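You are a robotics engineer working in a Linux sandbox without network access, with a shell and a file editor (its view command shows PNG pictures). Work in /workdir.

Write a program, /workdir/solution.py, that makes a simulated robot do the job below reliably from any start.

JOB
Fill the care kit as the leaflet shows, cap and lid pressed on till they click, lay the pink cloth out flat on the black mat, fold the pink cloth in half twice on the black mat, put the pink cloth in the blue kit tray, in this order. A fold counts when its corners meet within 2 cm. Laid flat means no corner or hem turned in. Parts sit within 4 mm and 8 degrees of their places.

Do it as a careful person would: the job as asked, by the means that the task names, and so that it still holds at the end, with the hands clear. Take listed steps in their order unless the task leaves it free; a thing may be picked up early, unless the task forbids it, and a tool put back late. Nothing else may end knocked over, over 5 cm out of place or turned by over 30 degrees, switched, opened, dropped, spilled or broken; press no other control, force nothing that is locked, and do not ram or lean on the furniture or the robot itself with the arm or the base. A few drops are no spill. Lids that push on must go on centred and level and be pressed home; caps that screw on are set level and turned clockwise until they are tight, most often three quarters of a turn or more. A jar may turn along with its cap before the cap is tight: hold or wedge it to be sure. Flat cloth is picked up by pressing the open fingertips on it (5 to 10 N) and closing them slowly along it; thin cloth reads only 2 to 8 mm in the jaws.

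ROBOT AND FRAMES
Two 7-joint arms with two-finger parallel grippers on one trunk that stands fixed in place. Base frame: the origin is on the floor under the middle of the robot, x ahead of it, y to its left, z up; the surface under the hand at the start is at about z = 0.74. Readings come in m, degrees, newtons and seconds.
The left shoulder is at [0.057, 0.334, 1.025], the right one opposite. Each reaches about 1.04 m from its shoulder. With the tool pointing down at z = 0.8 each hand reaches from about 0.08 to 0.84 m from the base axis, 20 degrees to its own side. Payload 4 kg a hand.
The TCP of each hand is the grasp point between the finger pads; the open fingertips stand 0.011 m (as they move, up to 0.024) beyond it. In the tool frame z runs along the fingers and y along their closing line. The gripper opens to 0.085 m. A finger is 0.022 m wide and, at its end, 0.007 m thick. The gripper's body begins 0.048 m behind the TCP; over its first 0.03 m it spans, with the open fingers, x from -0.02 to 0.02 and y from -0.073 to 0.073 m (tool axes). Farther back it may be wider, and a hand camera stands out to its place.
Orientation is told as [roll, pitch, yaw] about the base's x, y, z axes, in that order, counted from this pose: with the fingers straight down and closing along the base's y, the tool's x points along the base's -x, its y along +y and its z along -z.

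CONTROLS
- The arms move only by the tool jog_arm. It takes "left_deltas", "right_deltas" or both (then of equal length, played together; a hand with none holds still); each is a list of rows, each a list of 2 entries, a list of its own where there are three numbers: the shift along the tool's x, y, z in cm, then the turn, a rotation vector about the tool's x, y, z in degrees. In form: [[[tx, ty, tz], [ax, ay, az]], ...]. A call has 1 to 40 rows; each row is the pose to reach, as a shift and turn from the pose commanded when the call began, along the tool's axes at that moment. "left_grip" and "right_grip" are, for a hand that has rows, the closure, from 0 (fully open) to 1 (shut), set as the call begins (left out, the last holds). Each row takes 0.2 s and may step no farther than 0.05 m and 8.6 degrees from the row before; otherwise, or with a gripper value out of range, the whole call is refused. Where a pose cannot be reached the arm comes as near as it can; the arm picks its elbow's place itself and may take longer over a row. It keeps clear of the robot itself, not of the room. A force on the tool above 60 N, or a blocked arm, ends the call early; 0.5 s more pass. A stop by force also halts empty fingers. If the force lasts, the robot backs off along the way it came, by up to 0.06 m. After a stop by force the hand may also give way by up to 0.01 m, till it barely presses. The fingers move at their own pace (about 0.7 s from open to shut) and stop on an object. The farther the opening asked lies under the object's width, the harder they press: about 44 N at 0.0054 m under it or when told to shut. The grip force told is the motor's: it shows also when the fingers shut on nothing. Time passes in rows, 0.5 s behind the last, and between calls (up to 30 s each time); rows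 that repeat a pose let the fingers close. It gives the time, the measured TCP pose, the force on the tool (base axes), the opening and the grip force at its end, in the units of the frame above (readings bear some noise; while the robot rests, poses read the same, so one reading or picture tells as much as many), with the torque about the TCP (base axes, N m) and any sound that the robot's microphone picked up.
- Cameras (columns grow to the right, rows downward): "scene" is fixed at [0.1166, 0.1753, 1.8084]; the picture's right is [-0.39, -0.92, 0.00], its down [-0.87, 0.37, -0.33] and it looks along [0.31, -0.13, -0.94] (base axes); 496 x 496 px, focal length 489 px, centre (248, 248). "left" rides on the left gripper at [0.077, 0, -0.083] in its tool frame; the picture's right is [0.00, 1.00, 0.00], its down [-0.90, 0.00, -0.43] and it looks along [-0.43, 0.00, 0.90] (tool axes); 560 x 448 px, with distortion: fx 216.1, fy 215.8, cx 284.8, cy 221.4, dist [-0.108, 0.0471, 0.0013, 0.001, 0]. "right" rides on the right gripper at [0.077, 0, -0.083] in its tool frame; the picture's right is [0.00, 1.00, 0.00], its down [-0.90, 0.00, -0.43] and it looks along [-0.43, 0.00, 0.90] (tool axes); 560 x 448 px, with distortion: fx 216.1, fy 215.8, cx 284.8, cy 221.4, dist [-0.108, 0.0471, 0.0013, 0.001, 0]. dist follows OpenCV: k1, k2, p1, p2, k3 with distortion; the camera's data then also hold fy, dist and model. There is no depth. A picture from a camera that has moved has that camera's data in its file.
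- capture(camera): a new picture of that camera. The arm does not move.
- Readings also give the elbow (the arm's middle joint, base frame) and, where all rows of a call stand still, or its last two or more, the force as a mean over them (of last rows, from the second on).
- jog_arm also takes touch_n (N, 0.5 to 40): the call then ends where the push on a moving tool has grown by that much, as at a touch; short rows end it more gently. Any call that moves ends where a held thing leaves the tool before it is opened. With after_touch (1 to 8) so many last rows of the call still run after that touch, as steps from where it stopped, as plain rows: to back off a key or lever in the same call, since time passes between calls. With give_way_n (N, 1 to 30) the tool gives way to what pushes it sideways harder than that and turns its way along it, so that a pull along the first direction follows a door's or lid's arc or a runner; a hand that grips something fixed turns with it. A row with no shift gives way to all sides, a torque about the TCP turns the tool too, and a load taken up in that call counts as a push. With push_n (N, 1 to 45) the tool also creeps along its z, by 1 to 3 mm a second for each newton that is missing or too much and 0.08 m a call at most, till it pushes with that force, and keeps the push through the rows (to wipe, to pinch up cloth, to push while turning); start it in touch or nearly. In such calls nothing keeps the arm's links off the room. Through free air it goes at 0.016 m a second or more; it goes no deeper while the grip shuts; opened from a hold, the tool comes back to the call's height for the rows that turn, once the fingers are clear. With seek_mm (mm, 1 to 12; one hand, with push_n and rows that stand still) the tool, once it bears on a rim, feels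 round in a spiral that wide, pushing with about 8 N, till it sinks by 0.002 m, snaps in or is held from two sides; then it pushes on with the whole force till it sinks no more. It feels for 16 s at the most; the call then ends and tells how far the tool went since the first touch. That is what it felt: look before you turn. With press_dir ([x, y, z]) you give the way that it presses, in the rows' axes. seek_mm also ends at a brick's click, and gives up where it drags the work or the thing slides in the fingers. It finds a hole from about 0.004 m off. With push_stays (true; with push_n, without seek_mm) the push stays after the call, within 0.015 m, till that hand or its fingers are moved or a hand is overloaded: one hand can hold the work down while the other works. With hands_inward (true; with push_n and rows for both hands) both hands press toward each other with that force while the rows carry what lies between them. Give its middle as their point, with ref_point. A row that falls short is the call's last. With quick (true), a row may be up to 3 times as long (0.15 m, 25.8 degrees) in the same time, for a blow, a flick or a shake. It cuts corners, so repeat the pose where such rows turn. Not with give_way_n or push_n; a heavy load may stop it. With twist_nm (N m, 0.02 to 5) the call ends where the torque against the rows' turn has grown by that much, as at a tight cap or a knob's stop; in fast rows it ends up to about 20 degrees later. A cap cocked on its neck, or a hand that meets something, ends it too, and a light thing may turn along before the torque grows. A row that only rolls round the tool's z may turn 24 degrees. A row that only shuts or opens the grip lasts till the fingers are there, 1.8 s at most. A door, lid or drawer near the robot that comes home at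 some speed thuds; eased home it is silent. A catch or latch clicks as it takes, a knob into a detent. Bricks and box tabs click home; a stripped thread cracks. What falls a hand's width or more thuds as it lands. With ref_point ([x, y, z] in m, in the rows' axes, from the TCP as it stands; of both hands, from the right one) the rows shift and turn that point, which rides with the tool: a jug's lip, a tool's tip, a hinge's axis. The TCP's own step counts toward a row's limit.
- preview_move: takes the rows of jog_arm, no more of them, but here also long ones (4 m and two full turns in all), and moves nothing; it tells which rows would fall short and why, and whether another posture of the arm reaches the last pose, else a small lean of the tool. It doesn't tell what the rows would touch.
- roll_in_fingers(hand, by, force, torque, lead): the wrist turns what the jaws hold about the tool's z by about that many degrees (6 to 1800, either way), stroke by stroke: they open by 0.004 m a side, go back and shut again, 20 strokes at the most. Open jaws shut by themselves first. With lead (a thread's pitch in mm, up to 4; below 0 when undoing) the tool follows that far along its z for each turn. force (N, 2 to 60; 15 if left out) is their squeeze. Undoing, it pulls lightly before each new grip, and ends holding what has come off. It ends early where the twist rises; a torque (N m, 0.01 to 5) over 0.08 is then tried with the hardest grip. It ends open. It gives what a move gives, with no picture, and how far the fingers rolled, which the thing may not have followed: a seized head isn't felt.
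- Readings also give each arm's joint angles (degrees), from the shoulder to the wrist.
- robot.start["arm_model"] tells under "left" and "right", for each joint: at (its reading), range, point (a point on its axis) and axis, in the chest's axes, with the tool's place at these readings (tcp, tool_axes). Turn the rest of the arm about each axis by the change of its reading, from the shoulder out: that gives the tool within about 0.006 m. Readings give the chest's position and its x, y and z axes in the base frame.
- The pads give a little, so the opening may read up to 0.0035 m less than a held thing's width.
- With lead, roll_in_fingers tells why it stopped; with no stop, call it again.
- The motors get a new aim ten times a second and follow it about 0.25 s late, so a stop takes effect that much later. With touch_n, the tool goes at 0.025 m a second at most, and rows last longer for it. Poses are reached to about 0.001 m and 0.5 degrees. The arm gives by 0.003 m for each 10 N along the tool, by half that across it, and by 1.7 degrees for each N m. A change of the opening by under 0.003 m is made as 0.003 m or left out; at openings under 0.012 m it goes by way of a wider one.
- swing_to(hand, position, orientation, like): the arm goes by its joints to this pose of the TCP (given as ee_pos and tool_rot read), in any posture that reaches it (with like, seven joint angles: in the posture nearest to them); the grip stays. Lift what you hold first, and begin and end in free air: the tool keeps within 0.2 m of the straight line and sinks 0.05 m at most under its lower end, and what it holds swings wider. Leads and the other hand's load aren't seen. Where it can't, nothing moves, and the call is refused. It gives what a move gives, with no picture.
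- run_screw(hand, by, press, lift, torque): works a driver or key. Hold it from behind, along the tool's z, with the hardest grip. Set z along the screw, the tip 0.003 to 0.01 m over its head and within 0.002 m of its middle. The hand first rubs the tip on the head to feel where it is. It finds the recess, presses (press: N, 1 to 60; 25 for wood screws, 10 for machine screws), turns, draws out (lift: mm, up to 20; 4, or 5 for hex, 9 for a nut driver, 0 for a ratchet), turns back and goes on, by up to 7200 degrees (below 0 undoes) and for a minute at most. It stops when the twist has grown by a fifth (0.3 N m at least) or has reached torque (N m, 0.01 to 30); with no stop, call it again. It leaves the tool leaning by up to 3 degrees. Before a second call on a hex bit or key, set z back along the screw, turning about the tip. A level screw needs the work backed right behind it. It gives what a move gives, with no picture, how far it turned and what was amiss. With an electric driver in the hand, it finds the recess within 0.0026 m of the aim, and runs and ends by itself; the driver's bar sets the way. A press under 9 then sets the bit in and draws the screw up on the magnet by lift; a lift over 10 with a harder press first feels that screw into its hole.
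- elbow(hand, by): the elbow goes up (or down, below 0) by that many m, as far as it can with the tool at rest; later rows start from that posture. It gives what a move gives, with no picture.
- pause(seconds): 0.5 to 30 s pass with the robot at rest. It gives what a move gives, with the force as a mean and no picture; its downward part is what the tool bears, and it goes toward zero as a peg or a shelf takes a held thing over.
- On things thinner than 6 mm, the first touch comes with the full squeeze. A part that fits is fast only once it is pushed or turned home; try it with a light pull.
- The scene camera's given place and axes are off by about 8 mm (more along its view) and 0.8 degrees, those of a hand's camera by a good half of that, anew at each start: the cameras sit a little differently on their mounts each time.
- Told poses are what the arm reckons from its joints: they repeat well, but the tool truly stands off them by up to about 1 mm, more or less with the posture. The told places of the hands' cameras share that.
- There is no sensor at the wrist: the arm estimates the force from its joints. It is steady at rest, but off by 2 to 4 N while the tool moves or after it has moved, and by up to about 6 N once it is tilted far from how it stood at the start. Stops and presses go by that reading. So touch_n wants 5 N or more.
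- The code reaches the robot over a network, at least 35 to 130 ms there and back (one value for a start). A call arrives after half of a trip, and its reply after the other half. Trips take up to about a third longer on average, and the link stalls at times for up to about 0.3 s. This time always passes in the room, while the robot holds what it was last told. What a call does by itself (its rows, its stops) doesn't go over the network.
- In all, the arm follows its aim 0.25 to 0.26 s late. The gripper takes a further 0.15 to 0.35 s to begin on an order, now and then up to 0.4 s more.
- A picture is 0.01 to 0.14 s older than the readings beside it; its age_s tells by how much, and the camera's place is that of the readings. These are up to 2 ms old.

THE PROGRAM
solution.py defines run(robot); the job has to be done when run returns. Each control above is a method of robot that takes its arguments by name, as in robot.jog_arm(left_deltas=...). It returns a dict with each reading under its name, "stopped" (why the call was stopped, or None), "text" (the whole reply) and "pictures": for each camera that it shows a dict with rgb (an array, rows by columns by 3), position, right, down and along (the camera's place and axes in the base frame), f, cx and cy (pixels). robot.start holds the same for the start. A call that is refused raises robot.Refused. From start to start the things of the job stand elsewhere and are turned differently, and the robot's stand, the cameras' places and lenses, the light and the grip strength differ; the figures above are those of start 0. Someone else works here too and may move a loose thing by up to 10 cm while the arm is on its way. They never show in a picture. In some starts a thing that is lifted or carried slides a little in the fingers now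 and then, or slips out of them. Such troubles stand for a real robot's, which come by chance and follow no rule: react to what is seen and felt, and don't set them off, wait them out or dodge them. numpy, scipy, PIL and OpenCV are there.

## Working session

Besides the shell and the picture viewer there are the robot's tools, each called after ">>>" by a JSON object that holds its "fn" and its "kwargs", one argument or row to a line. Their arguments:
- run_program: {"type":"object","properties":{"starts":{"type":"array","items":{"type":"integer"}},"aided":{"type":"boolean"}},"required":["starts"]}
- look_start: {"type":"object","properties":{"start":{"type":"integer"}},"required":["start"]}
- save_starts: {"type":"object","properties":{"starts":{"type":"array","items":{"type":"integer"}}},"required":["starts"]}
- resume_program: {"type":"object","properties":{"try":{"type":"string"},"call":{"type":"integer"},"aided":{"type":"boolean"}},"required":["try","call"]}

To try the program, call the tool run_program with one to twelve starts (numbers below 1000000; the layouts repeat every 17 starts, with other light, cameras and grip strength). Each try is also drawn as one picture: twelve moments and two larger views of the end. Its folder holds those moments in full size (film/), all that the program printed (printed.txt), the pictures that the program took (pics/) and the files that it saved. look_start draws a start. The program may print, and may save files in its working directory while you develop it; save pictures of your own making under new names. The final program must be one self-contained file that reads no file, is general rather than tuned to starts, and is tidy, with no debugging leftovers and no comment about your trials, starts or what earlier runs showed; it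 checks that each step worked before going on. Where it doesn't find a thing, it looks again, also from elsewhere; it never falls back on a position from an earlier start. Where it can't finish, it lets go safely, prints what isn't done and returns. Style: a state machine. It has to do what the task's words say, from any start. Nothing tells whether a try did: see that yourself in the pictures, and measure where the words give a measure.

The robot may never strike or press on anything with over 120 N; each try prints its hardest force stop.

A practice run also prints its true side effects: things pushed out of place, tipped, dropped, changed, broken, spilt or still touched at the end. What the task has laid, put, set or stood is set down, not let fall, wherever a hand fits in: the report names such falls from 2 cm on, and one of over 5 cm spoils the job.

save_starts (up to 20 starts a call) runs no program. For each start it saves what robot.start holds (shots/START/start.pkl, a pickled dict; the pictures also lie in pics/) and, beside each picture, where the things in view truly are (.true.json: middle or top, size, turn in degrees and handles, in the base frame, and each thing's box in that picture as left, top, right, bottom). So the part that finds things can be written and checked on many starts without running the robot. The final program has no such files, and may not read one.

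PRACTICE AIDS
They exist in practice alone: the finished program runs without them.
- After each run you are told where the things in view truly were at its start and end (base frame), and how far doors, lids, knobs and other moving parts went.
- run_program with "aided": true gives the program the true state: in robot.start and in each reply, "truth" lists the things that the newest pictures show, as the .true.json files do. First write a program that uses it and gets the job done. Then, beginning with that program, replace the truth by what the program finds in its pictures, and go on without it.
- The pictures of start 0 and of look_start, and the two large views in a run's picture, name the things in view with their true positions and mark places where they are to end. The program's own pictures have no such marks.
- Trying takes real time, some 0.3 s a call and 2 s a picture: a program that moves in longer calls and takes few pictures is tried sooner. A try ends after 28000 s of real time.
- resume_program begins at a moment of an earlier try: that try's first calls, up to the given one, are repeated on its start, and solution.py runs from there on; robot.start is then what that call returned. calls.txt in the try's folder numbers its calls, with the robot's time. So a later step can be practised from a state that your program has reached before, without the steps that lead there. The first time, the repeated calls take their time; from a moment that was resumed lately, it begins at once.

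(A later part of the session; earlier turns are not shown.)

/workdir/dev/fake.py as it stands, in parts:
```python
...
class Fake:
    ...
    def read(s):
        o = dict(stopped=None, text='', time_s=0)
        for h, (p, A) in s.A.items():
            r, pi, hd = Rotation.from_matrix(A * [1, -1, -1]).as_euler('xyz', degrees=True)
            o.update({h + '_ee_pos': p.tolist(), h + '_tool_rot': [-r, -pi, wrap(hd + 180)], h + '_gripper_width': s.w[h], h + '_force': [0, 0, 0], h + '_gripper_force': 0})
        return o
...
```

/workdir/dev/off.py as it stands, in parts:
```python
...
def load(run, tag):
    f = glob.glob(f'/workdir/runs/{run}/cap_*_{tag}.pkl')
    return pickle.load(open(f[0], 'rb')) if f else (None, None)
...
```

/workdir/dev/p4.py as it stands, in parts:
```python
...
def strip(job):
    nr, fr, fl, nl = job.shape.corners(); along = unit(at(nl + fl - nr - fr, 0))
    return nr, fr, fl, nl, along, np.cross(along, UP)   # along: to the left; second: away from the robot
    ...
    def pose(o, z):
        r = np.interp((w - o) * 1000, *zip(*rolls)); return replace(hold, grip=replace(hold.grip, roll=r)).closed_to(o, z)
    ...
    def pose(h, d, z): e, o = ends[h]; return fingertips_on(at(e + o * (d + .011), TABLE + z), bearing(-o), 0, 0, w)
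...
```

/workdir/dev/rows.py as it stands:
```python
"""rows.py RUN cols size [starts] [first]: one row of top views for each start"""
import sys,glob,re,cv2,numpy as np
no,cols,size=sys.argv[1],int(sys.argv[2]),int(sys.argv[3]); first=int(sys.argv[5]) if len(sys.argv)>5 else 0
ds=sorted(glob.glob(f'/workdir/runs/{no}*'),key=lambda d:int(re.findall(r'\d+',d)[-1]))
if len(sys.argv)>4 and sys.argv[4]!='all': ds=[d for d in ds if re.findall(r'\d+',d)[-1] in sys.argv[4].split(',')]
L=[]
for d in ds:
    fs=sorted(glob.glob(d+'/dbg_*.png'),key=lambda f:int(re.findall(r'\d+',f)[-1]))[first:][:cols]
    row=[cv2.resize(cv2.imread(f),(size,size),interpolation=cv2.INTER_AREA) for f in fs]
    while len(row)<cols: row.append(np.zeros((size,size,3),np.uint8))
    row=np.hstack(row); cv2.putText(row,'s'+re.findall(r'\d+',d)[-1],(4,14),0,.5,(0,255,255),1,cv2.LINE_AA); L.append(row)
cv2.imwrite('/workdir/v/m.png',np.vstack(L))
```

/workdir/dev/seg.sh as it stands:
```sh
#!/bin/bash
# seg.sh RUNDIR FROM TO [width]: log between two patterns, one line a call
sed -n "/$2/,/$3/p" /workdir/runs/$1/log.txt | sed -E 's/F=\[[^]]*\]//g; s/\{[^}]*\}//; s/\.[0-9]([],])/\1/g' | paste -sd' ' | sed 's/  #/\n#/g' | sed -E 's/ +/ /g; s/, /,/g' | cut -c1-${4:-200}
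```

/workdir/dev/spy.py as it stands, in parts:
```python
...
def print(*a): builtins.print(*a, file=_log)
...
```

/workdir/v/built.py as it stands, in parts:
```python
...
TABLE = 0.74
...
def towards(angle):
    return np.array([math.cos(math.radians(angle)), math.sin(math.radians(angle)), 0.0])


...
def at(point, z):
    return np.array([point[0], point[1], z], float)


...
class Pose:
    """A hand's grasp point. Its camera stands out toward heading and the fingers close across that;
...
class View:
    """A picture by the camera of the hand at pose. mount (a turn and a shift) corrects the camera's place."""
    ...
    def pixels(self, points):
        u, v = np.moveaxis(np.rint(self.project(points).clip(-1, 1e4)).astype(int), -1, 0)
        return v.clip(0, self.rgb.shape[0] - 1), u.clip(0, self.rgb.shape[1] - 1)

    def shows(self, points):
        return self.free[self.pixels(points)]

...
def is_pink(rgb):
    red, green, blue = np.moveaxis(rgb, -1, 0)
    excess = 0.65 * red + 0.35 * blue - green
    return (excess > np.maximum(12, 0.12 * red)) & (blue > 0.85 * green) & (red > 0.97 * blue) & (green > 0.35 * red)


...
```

View /workdir/v/m.png

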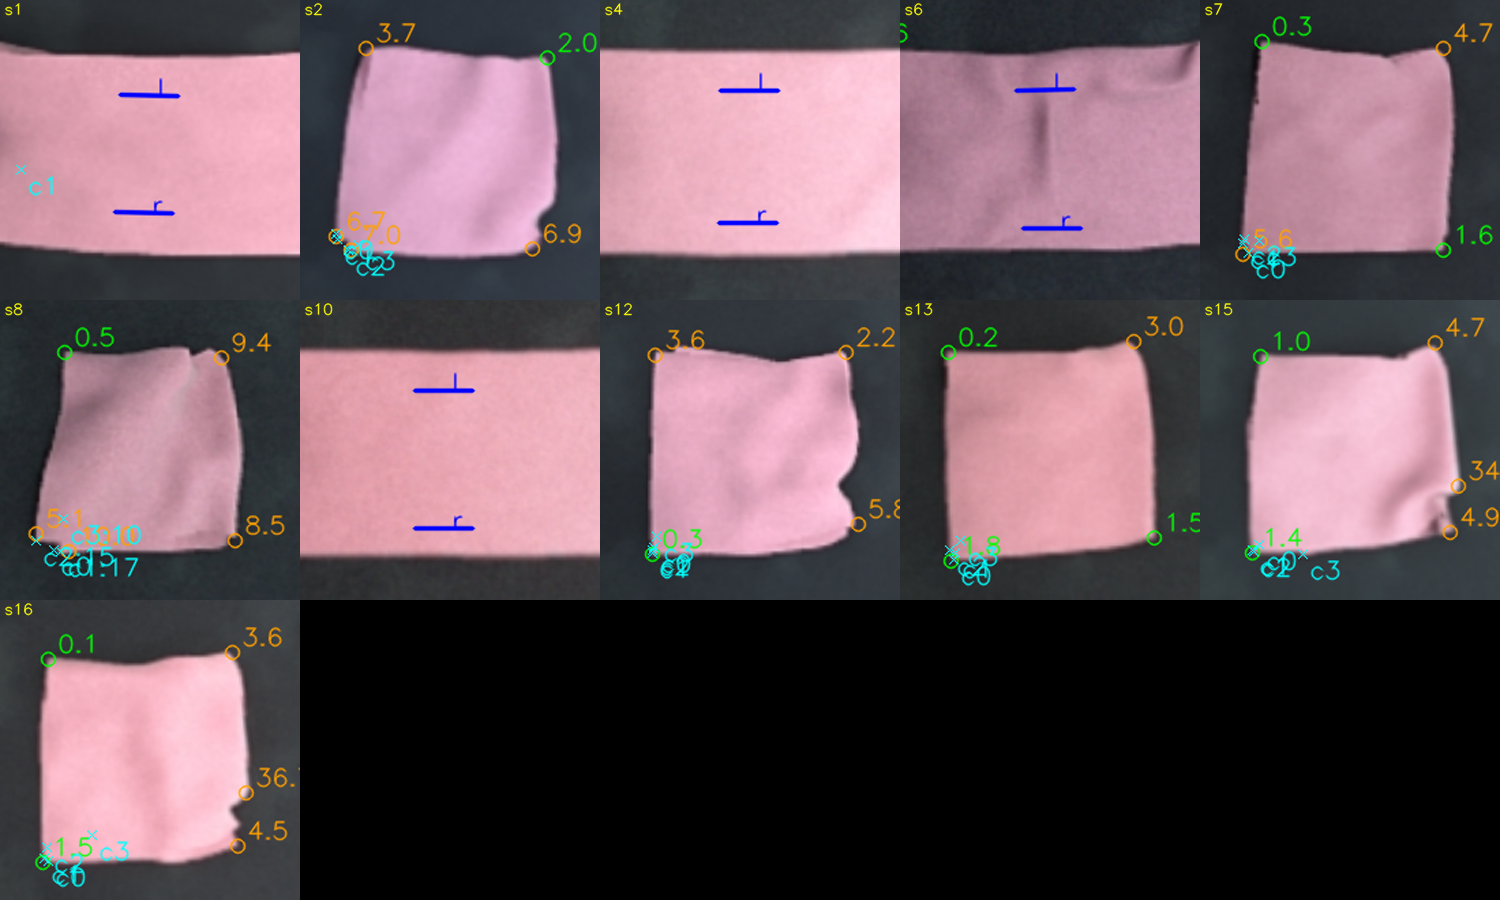

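```bash
cd /workdir; diff runs/080_start7/solution.py runs/081_start21/solution.py | cut -c1-220; diff <(sed -n '/def trail/,/def corner_holds/p' runs/079_start0/solution.py) <(sed -n '/def trail/,/def corner_holds/p' runs/080_start7/solution.py); ls runs/081_start21/film
```

```text
1119c1119
< RIDGE = Grip(0.042, 0.021, 0.0, 0.0)  # astride a line to fold along
---
> RIDGE = Grip(0.047, 0.0235, 0.0, 0.0)  # astride a line to fold along
1297c1297
<         self.carry([station(start, 0.165, 0), station(end - onward * 0.188, 0.165)], 0.02)
---
>         self.carry([station(start, 0.165, 0), station(end - onward * 0.215, 0.165)], 0.02)
1299c1299
<                     for back, height in ((0.168, 0.128), (0.098, 0.07), (0.025, 0.02), (0, 0.006))], 0.015)
---
>                     for back, height in ((0.2, 0.128), (0.16, 0.112), (0.098, 0.07), (0.025, 0.02), (0, 0.006))], 0.015)
1515c1515
<             self.trail(self.mat.world([0.035, -0.03, 0]), self.mat.way(0), 0.025)
---
>             self.trail(self.mat.world([0.05, -0.03, 0]), self.mat.way(0), 0.025)
1542a1543
>         self.bear_down({'right': right(2, level)}, RIDGE.opening, [VAR['depth']])
1544,1546c1545,1547
<             if (edge - hem) @ back < 0.003:
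<                 edge = hem + back * 0.0045
<                 self.bear_down({'right': right(2, level)}, RIDGE.opening, [0.003] * 3)
---
>             if (edge - hem) @ back < 0.002:
>                 edge = hem + back * 0.0035
>                 self.bear_down({'right': right(2, level)}, RIDGE.opening, [VAR['depth']] * 3)
1553,1556d1553
<         if VAR['flat']:
<             self.narrow(holds, 0.024)
<             self.rock('right', [right(pitch, level) for pitch in np.linspace(-25, -4, 4)], 0.024)
<             holds['right'] = right(-4, level)
1559c1556
<             self.trail(self.mat.world([0.01, -0.125, 0]), self.mat.way(-90), 0.0)
---
>             self.trail(self.mat.world([0.0, -0.125, 0]), self.mat.way(-90), 0.0)
1580c1577
<         way = [at(start - inward * 0.005, TABLE + 0.03)] + [end + [0, y, z] for y, z in VAR['way']]
---
>         way = [at(start - inward * 0.005, TABLE + 0.03)] + [end + [0, y, z] for y, z in ((0.21, 0.075), (0.06, 0.075), (0.025, 0.04), (0, 0.011))]
1756,1758c1753
<         VAR.update(out=.005, flat=variant() % 3 > 0); SPY.story.append('FLAT' if VAR['flat'] else 'LEAN')
<     if folds == 2 and self.folds:
<         w = ('low', 'hang')[variant('counter2') % 2]; VAR['way'] = WAYS[w]; SPY.story.append(w)
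---
>         n = variant(); VAR.update(out=(.0035, .0055)[n % 2], depth=(0, .001)[n // 2 % 2]); SPY.story.append(f"o{VAR['out']*1000}d{VAR['depth']*1000}")
8,9c8,9
<             return {hand: reaching(hand, FINGERTIPS, at(middle + spin(turn) @ (pose.tip - start) * 0.995, TABLE + height),
<                                    pose.heading + turn, pose.pitch) for hand, pose in poses.items()}
---
>             return {hand: tips_at(at(middle + spin(turn) @ (pose.tip - start) * 0.995, TABLE + height),
>                                   pose.heading + turn, pose.pitch) for hand, pose in poses.items()}
00_0s.png
01_24s.png
02_46s.png
03_66s.png
04_87s.png
05_105s.png
06_133s.png
07_158s.png
08_185s.png
09_221s.png
10_258s.png
11_300s.png
```

```bash
cd /workdir; cat > dev/tb.py <<'E'
"""tb.py RUN: T-B corner offsets (left, right) at stages of fold 2"""
import sys,glob,re,numpy as np
for d in sorted(glob.glob(f'/workdir/runs/{sys.argv[1]}*'),key=lambda d:int(re.findall(r'\d+',d)[-1])):
    t=open(d+'/log.txt').read()
    if 'STATE fold_twice' not in t: continue
    t=t.split('STATE fold_twice')[1]; L=t.split('\n'); C=None; out=[]; first=None
    def tb(C): return ''.join(f'({a:.0f},{b:.0f})' for a,b in (C[TL]-C[BL],C[TR]-C[BR]))
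    marks=[]
    for l in L:
        if l.strip().startswith('cloth [['):
            C=np.array(eval(l.split('cloth')[1].rsplit(']',1)[0]+']'))[:,:2]
            if first is None:
                first=C; o=np.argsort(-C[:,1]); s=open(d+'/log.txt').read().split('STATE fold_once')[0].rsplit('      cloth ',1)[1]; F=np.array(eval(s.rsplit(']]',1)[0].split('\n')[0].rsplit(']',1)[0]+']' if False else s.split('\n')[0].rsplit(']',1)[0]+']'))
                (BL,TL),(BR,TR)=(sorted(k,key=lambda i:-F[i,0]) for k in (o[:2],o[2:])); out.append('start'+tb(C))
            if marks and marks[-1]=='g': out.append('lift'+tb(C)); marks.append('l')
        if l.strip().startswith('hem_shift'): push=tb(C)
        if l.strip().startswith('gather') and not marks: out+=['push'+push,'shut'+tb(C)]; marks.append('g')
        if l.strip().startswith('trail') and 't' not in marks: out.append('laid'+tb(C)+f' BB({(C[BL]-C[BR])[0]},{(C[BL]-C[BR])[1]})'); marks.append('t')
    print(d.split('start')[-1],' '.join(out))
E
python3 dev/tb.py 081; python3 dev/tb.py 080
```

```text
18 start(-3,1)(0,-2) push(-2,-1)(0,0) shut(3,1)(5,4) lift(0,-6)(4,6) laid(12,-1)(5,-7) BB(-3,2)
21 start(-1,1)(2,2) push(-1,-1)(2,2) shut(4,0)(5,8) lift(2,-2)(5,9) laid(5,-3)(0,-10) BB(-11,2)
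23 start(-2,0)(3,2) push(-1,0)(3,4) shut(4,-1)(13,3) lift(4,-5)(13,4) laid(5,-2)(15,-12) BB(8,3)
24 start(-2,-1)(-1,-6) push(-2,-2)(-1,-5) shut(6,-7)(3,2) lift(10,-12)(3,6) laid(47,-17)(7,-9) BB(-5,2)
25 start(-2,0)(6,7) push(-1,-2)(7,10) shut(3,-1)(10,10) lift(2,-5)(9,12) laid(3,-2)(22,-30) BB(0,2)
27 start(-1,6)(-3,3) push(-1,5)(-3,6) shut(2,0)(1,8) lift(0,-10)(-1,14) laid(-121,-51)(-105,-34) BB(28,26)
28 start(-3,0)(-1,-3) push(-2,-4)(2,1) shut(4,-2)(11,-1) lift(3,-2)(11,1) laid(0,-1)(17,-8) BB(7,6)
29 start(-1,0)(-2,0) push(0,-2)(-1,2) shut(5,-1)(2,7) lift(4,-3)(1,9) laid(11,-2)(-3,-12) BB(-4,0)
33 start(-2,-1)(0,0) push(-4,-4)(-1,5) shut(2,3)(2,3) lift(2,3)(2,2)
1 start(-48,59)(-2,-15) push(-46,56)(-1,-9) shut(-35,40)(-3,5) lift(-42,28)(-8,21) laid(-165,-43)(-38,-36) BB(109,30)
2 start(0,3)(-1,0) push(1,2)(-2,4) shut(7,0)(3,3) lift(6,-4)(3,4) laid(-8,-8)(-8,-16) BB(-4,-1)
4 start(-2,3)(-1,-3) push(-1,-2)(0,2) shut(-2,-10)(-2,15) lift(-2,-12)(-3,20) laid(-112,-46)(-91,19) BB(13,69)
6 start(-5,-4)(16,-4) push(-4,-5)(15,-2) shut(-2,-13)(18,3) lift(-4,-11)(17,3)
7 start(0,6)(-5,7) push(1,5)(-4,10) shut(3,2)(3,5) lift(3,-2)(3,6) laid(3,-1)(9,-8) BB(7,4)
8 start(-1,0)(8,9) push(-1,-3)(9,8) shut(5,5)(10,18) lift(4,6)(9,16)
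10 start(1,2)(-3,2) push(2,2)(-2,5) shut(5,-6)(1,7) lift(0,-16)(1,15) laid(-143,-50)(-99,12) BB(39,65)
12 start(-1,4)(-2,4) push(1,2)(0,9) shut(4,0)(4,10) lift(4,0)(4,11) laid(2,0)(8,-2) BB(-4,1)
13 start(-2,8)(-3,3) push(-1,6)(-3,6) shut(1,4)(2,5) lift(0,1)(2,5) laid(2,4)(14,-5) BB(5,-1)
15 start(-2,-1)(-4,-3) push(-1,-2)(-4,1) shut(2,-2)(1,2) lift(2,-2)(1,4) laid(-1,-1)(-7,-32) BB(-4,5)
16 start(-2,-7)(1,-7) push(-2,-13)(5,-1) shut(1,-6)(5,0) lift(2,-6)(5,3) laid(8,-2)(19,-32) BB(2,3)
```

```bash
cd /workdir; python3 dev/rows.py 081 9 210 19,30 3; cp v/m.png v/a.png; python3 dev/rows.py 081 4 400 32; grep -E "slide|is_flat" runs/081_start19/log.txt | cut -c1-200 | tail -16; dev/seg.sh 081_start32 "STATE draw_out" "STATE inspect" 260 | head -24
```

```text
    is_flat (np.False_, 16, np.float64(-24.5))
    slide [([71, -133, 0], [-28.0, 0.0, 0.0]), ([60, -192, 0], [-28.0, 0.0, 0.0])]
    is_flat (np.True_, 6, np.float64(-28.5))
    slide [([-56, 181, 0], [15.0, 0.0, 0.0]), ([-70, 208, 0], [15.0, 0.0, 0.0])]
    is_flat (np.True_, 7, np.float64(-28.5))
    slide [([182, 51, 0], [-2.0, 0.0, 0.0]), ([214, 101, 0], [-2.0, 0.0, 0.0])]
    is_flat (np.True_, 6, np.float64(-28.5))
    slide [([181, 51, 0], [-2.0, 0.0, 0.0]), ([214, 101, 0], [-2.0, 0.0, 0.0])]
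    is_flat (np.True_, 6, np.float64(-21.5))
    slide [([-150, -57, 0], [-35.0, 0.0, 0.0]), ([-187, -104, 0], [-35.0, 0.0, 0.0])]
    is_flat (np.True_, 6, np.float64(-21.5))
    slide [([-150, -56, 0], [-35.0, 0.0, 0.0]), ([-186, -104, 0], [-35.0, 0.0, 0.0])]
    is_flat (np.True_, 5, np.float64(-17.0))
    slide [([165, 86, 0], [1.0, 0.0, 0.0]), ([187, 141, 0], [1.0, 0.0, 0.0])]
    is_flat (np.True_, 5, np.float64(-17.0))
    slide [([165, 86, 0], [1.0, 0.0, 0.0]), ([187, 141, 0], [1.0, 0.0, 0.0])]
STATE draw_out t=64.8 wall=83 
#33 t=68.7 l [831,210,834] [0,18,159] w=0.0/25.5 cloth [[351,3,7],[374,116,0],[413,203,9],[255,61,1]] 0.31 
#34 t=70.8 l [845,205,771] [0,18,159] w=0.0/25.7 cloth [[351,3,7],[374,116,0],[413,203,9],[255,61,1]] 0.31 
#35 t=72.0 l [845,205,768] [0,18,159] w=0.0/25.6 cloth [[351,3,7],[374,116,0],[413,203,9],[255,61,1]] 0.31 
#36 t=80.6 l [492,65,765] [-0,0,159] w=0.0/25.6 cloth [[351,3,7],[374,116,0],[413,203,9],[255,61,1]] 0.31 
#37 t=83.1 l [403,32,765] [0,0,159] w=0.0/25.4 cloth [[351,3,7],[374,116,0],[413,203,9],[255,61,1]] 0.31 
#38 t=84.3 l [403,30,805] [0,0,159] w=0.0/26.4 cloth [[351,3,7],[374,116,0],[413,203,9],[255,61,1]] 0.31 slide [([270,71,3],[-21,18,0]),([180,37,1],[-21,3,0]),([90,3,0],[-21,0,0]),([0,-32,0],[-21,0,0]),([-90,-66,0],[-21,0,0]),([-180,-100,0],[-21,0,0])] STATE i
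#45 t=95.9 l [831,210,834] [-0,18,159] w=0.0/25.9 cloth [[351,3,7],[374,116,0],[413,203,9],[255,61,1]] 0.31 
#46 t=98.1 l [845,205,770] [-0,18,159] w=0.0/25.5 cloth [[351,3,7],[374,116,0],[413,203,9],[255,61,1]] 0.31 
#47 t=99.2 l [845,205,769] [-0,18,159] w=0.0/25.6 cloth [[351,3,7],[374,116,0],[413,203,9],[255,61,1]] 0.31 
#48 t=107.8 l [492,65,763] [-0,-0,159] w=0.0/25.9 cloth [[351,3,7],[374,116,0],[413,203,9],[255,61,1]] 0.31 
#49 t=110.4 l [403,30,767] [-0,0,159] w=0.0/25.6 cloth [[351,3,7],[374,116,0],[413,203,9],[255,61,1]] 0.31 
#50 t=111.5 l [403,30,808] [0,0,159] w=0.0/25.7 cloth [[351,3,7],[374,116,0],[413,203,9],[255,61,1]] 0.31 slide [([269,72,3],[-21,18,0]),([180,37,1],[-21,3,0]),([90,3,0],[-21,0,0]),([0,-31,0],[-21,0,0]),([-90,-66,0],[-21,0,0]),([-180,-100,0],[-21,0,0])] STATE 
#57 t=123.1 l [831,210,833] [0,18,159] w=0.0/25.7 cloth [[351,3,7],[374,116,0],[413,203,9],[255,61,1]] 0.31 
#58 t=125.3 l [846,205,770] [0,18,159] w=0.0/25.6 cloth [[351,3,7],[374,116,0],[413,203,9],[255,61,1]] 0.31 
#59 t=126.4 l [845,205,769] [0,18,159] w=0.0/25.6 cloth [[351,3,7],[374,116,0],[413,203,9],[255,61,1]] 0.31 
#60 t=135.0 l [492,65,763] [-0,0,159] w=0.0/25.3 cloth [[351,3,7],[374,116,0],[413,203,9],[255,61,1]] 0.31 
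#61 t=137.6 l [401,32,764] [0,0,159] w=0.0/25.4 cloth [[351,3,7],[374,116,0],[413,203,9],[255,61,1]] 0.31 
#62 t=138.7 l [401,31,804] [0,0,159] w=0.0/25.5 cloth [[351,3,7],[374,116,0],[413,203,9],[255,61,1]] 0.31 slide [([270,71,3],[-21,18,0]),([180,37,1],[-21,3,0]),([90,3,0],[-21,0,0]),([0,-32,0],[-21,0,0]),([-90,-66,0],[-21,0,0]),([-180,-100,0],[-21,0,0])] STATE 
#69 t=150.4 l [833,211,834] [-0,18,159] w=0.0/24.9 cloth [[351,3,7],[374,116,0],[413,203,9],[255,61,1]] 0.31 
#70 t=152.7 l [846,205,771] [-0,18,159] w=0.0/25.1 cloth [[351,3,7],[374,116,0],[413,203,9],[255,61,1]] 0.31 
#71 t=153.8 l [844,205,767] [-0,18,159] w=0.0/25.2 cloth [[351,3,7],[374,116,0],[413,203,9],[255,61,1]] 0.31 
#72 t=162.4 l [493,65,764] [0,-0,159] w=0.0/24.9 cloth [[351,3,7],[374,116,0],[413,203,9],[255,61,1]] 0.31 
#73 t=164.9 l [403,30,764] [0,-0,159] w=0.0/25.7 cloth [[351,3,7],[374,116,0],[413,203,9],[255,61,1]] 0.31 
```

View /workdir/v/a.png

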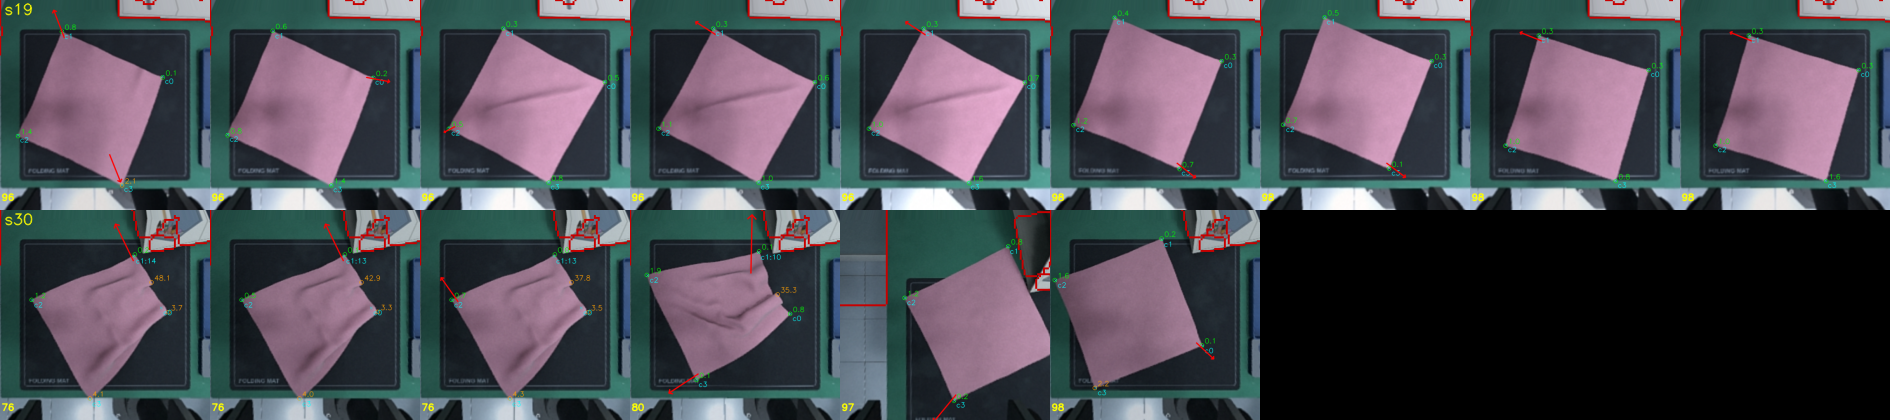

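View /workdir/v/m.png

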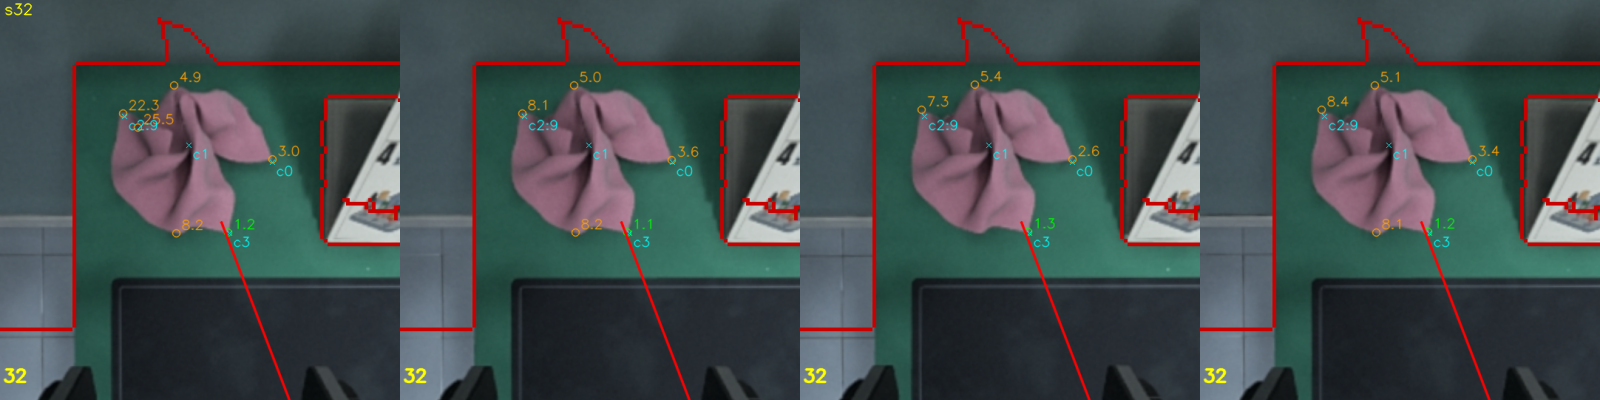

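```bash
cd /workdir; cp -r src dev/src_ctx12a; cat dev/off.py; cat > /tmp/lift.py <<'E'
import sys,glob,re,pickle
exec(open('/workdir/dev/off.py').read())
L=[]
for run in ('080','081'):
  for d in sorted(glob.glob(f'/workdir/runs/{run}*')):
    for f in sorted(glob.glob(d+'/x_*_lifted.png')):
        n=re.findall(r'x_(\d+)',f)[0]
        pic,q,w,mount,_=pickle.load(open(f'{d}/cap_{n}.pkl','rb')); pose=Pose(*q); v=View(pic,pose,w,mount)
        back=-towards(pose.heading); tip=at(pose.tip,TABLE+.001)
        pts=tip+np.arange(-.02,.041,.004)[:,None]*back
        print(d[-11:],f'{w*1000:.1f}',''.join('.' if not s else 'P' if p else '_' for s,p in zip(v.shows(pts),is_pink(v.rgb[v.pixels(pts)]))), ''.join('P' if p else '_' for p in is_pink(v.rgb[v.pixels(pts)])))
E
python3 /tmp/lift.py
```

```text
import glob, json, pickle, os, sys, time
_src = ''.join(open(f).read() for f in sorted(glob.glob('/workdir/src/*.py')))
exec(compile(_src, '/workdir/v/built.py', 'exec')); open('/workdir/v/built.py', 'w').write(_src)
def load(run, tag):
    f = glob.glob(f'/workdir/runs/{run}/cap_*_{tag}.pkl')
    return pickle.load(open(f[0], 'rb')) if f else (None, None)
def sheet(L, cols, name='/workdir/v/m.png'):
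    L = [np.clip(x, 0, 255).astype(np.uint8) for x in L]
    L = [np.dstack([x] * 3) if x.ndim == 2 else x for x in L]
    while len(L) % cols: L.append(np.zeros_like(L[0]))
    cv2.imwrite(name, np.vstack([np.hstack(L[i:i + cols]) for i in range(0, len(L), cols)])[:, :, ::-1])
NAMES = dict(tin='silver polish tin', blower='red dust blower', mist='blue mist bottle', lid='purple tin lid', cap='orange pump cap', brush='yellow port brush', swab='green swab tube', dropper='brown dropper bottle')

def cap(d, n, opening=0.085):
    """(View, truth dict) of capture n of run folder d"""
    c = pickle.load(open(f'/workdir/runs/{d}/cap_{n:03d}.pkl', 'rb'))
    if len(c) == 4:
        pic, o, m, t = c
        A = np.array([pic['right'], pic['down'], pic['along']]).T @ np.array([[0, 1, 0], [-.9026, 0, -.4305], [-.4305, 0, .9026]])
        r, p, h = Rotation.from_matrix(A * [1, -1, -1]).as_euler('xyz', degrees=True)
        pose = Pose(o, h, -p, r).holding(CAMERA_ON_TOOL, o)
    else:
        pic, q, opening, m, t = c; pose = Pose(*q)
    return View(pic, pose, opening, m), {x['name']: x for x in t or []}
/080_start1 2.3 ____PPPPPPPPPP.. ____PPPPPPPPPPPP
080_start10 2.0 _____PPP........ _____PPPPPPPPP__
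080_start12 2.3 ________........ ________PPPP____
080_start13 2.9 _______________. ________________
080_start15 3.5 _________....... ____________PPP_
080_start16 2.8 ________........ _____________P__
/080_start2 1.6 _________....... _________PP_____
/080_start4 2.0 ___PPPPP........ ___PPPPPPPPPP___
/080_start6 1.5 ______PP........ ______PPPPP_____
/080_start7 4.4 ______________.. ________________
/080_start8 2.8 ___________PP... ___________PPPPP
081_start18 3.2 ______________.. ________________
081_start21 3.2 ______________.. ________________
081_start23 3.6 ______________.. ________________
081_start24 2.8 _____________... ________________
081_start25 3.2 ______________.. ________________
081_start27 1.6 ___________PPP.. ___________PPPPP
081_start28 4.1 ______________P. ______________PP
081_start29 2.7 _______________. ________________
081_start33 3.6 ______________.. _______________P
```

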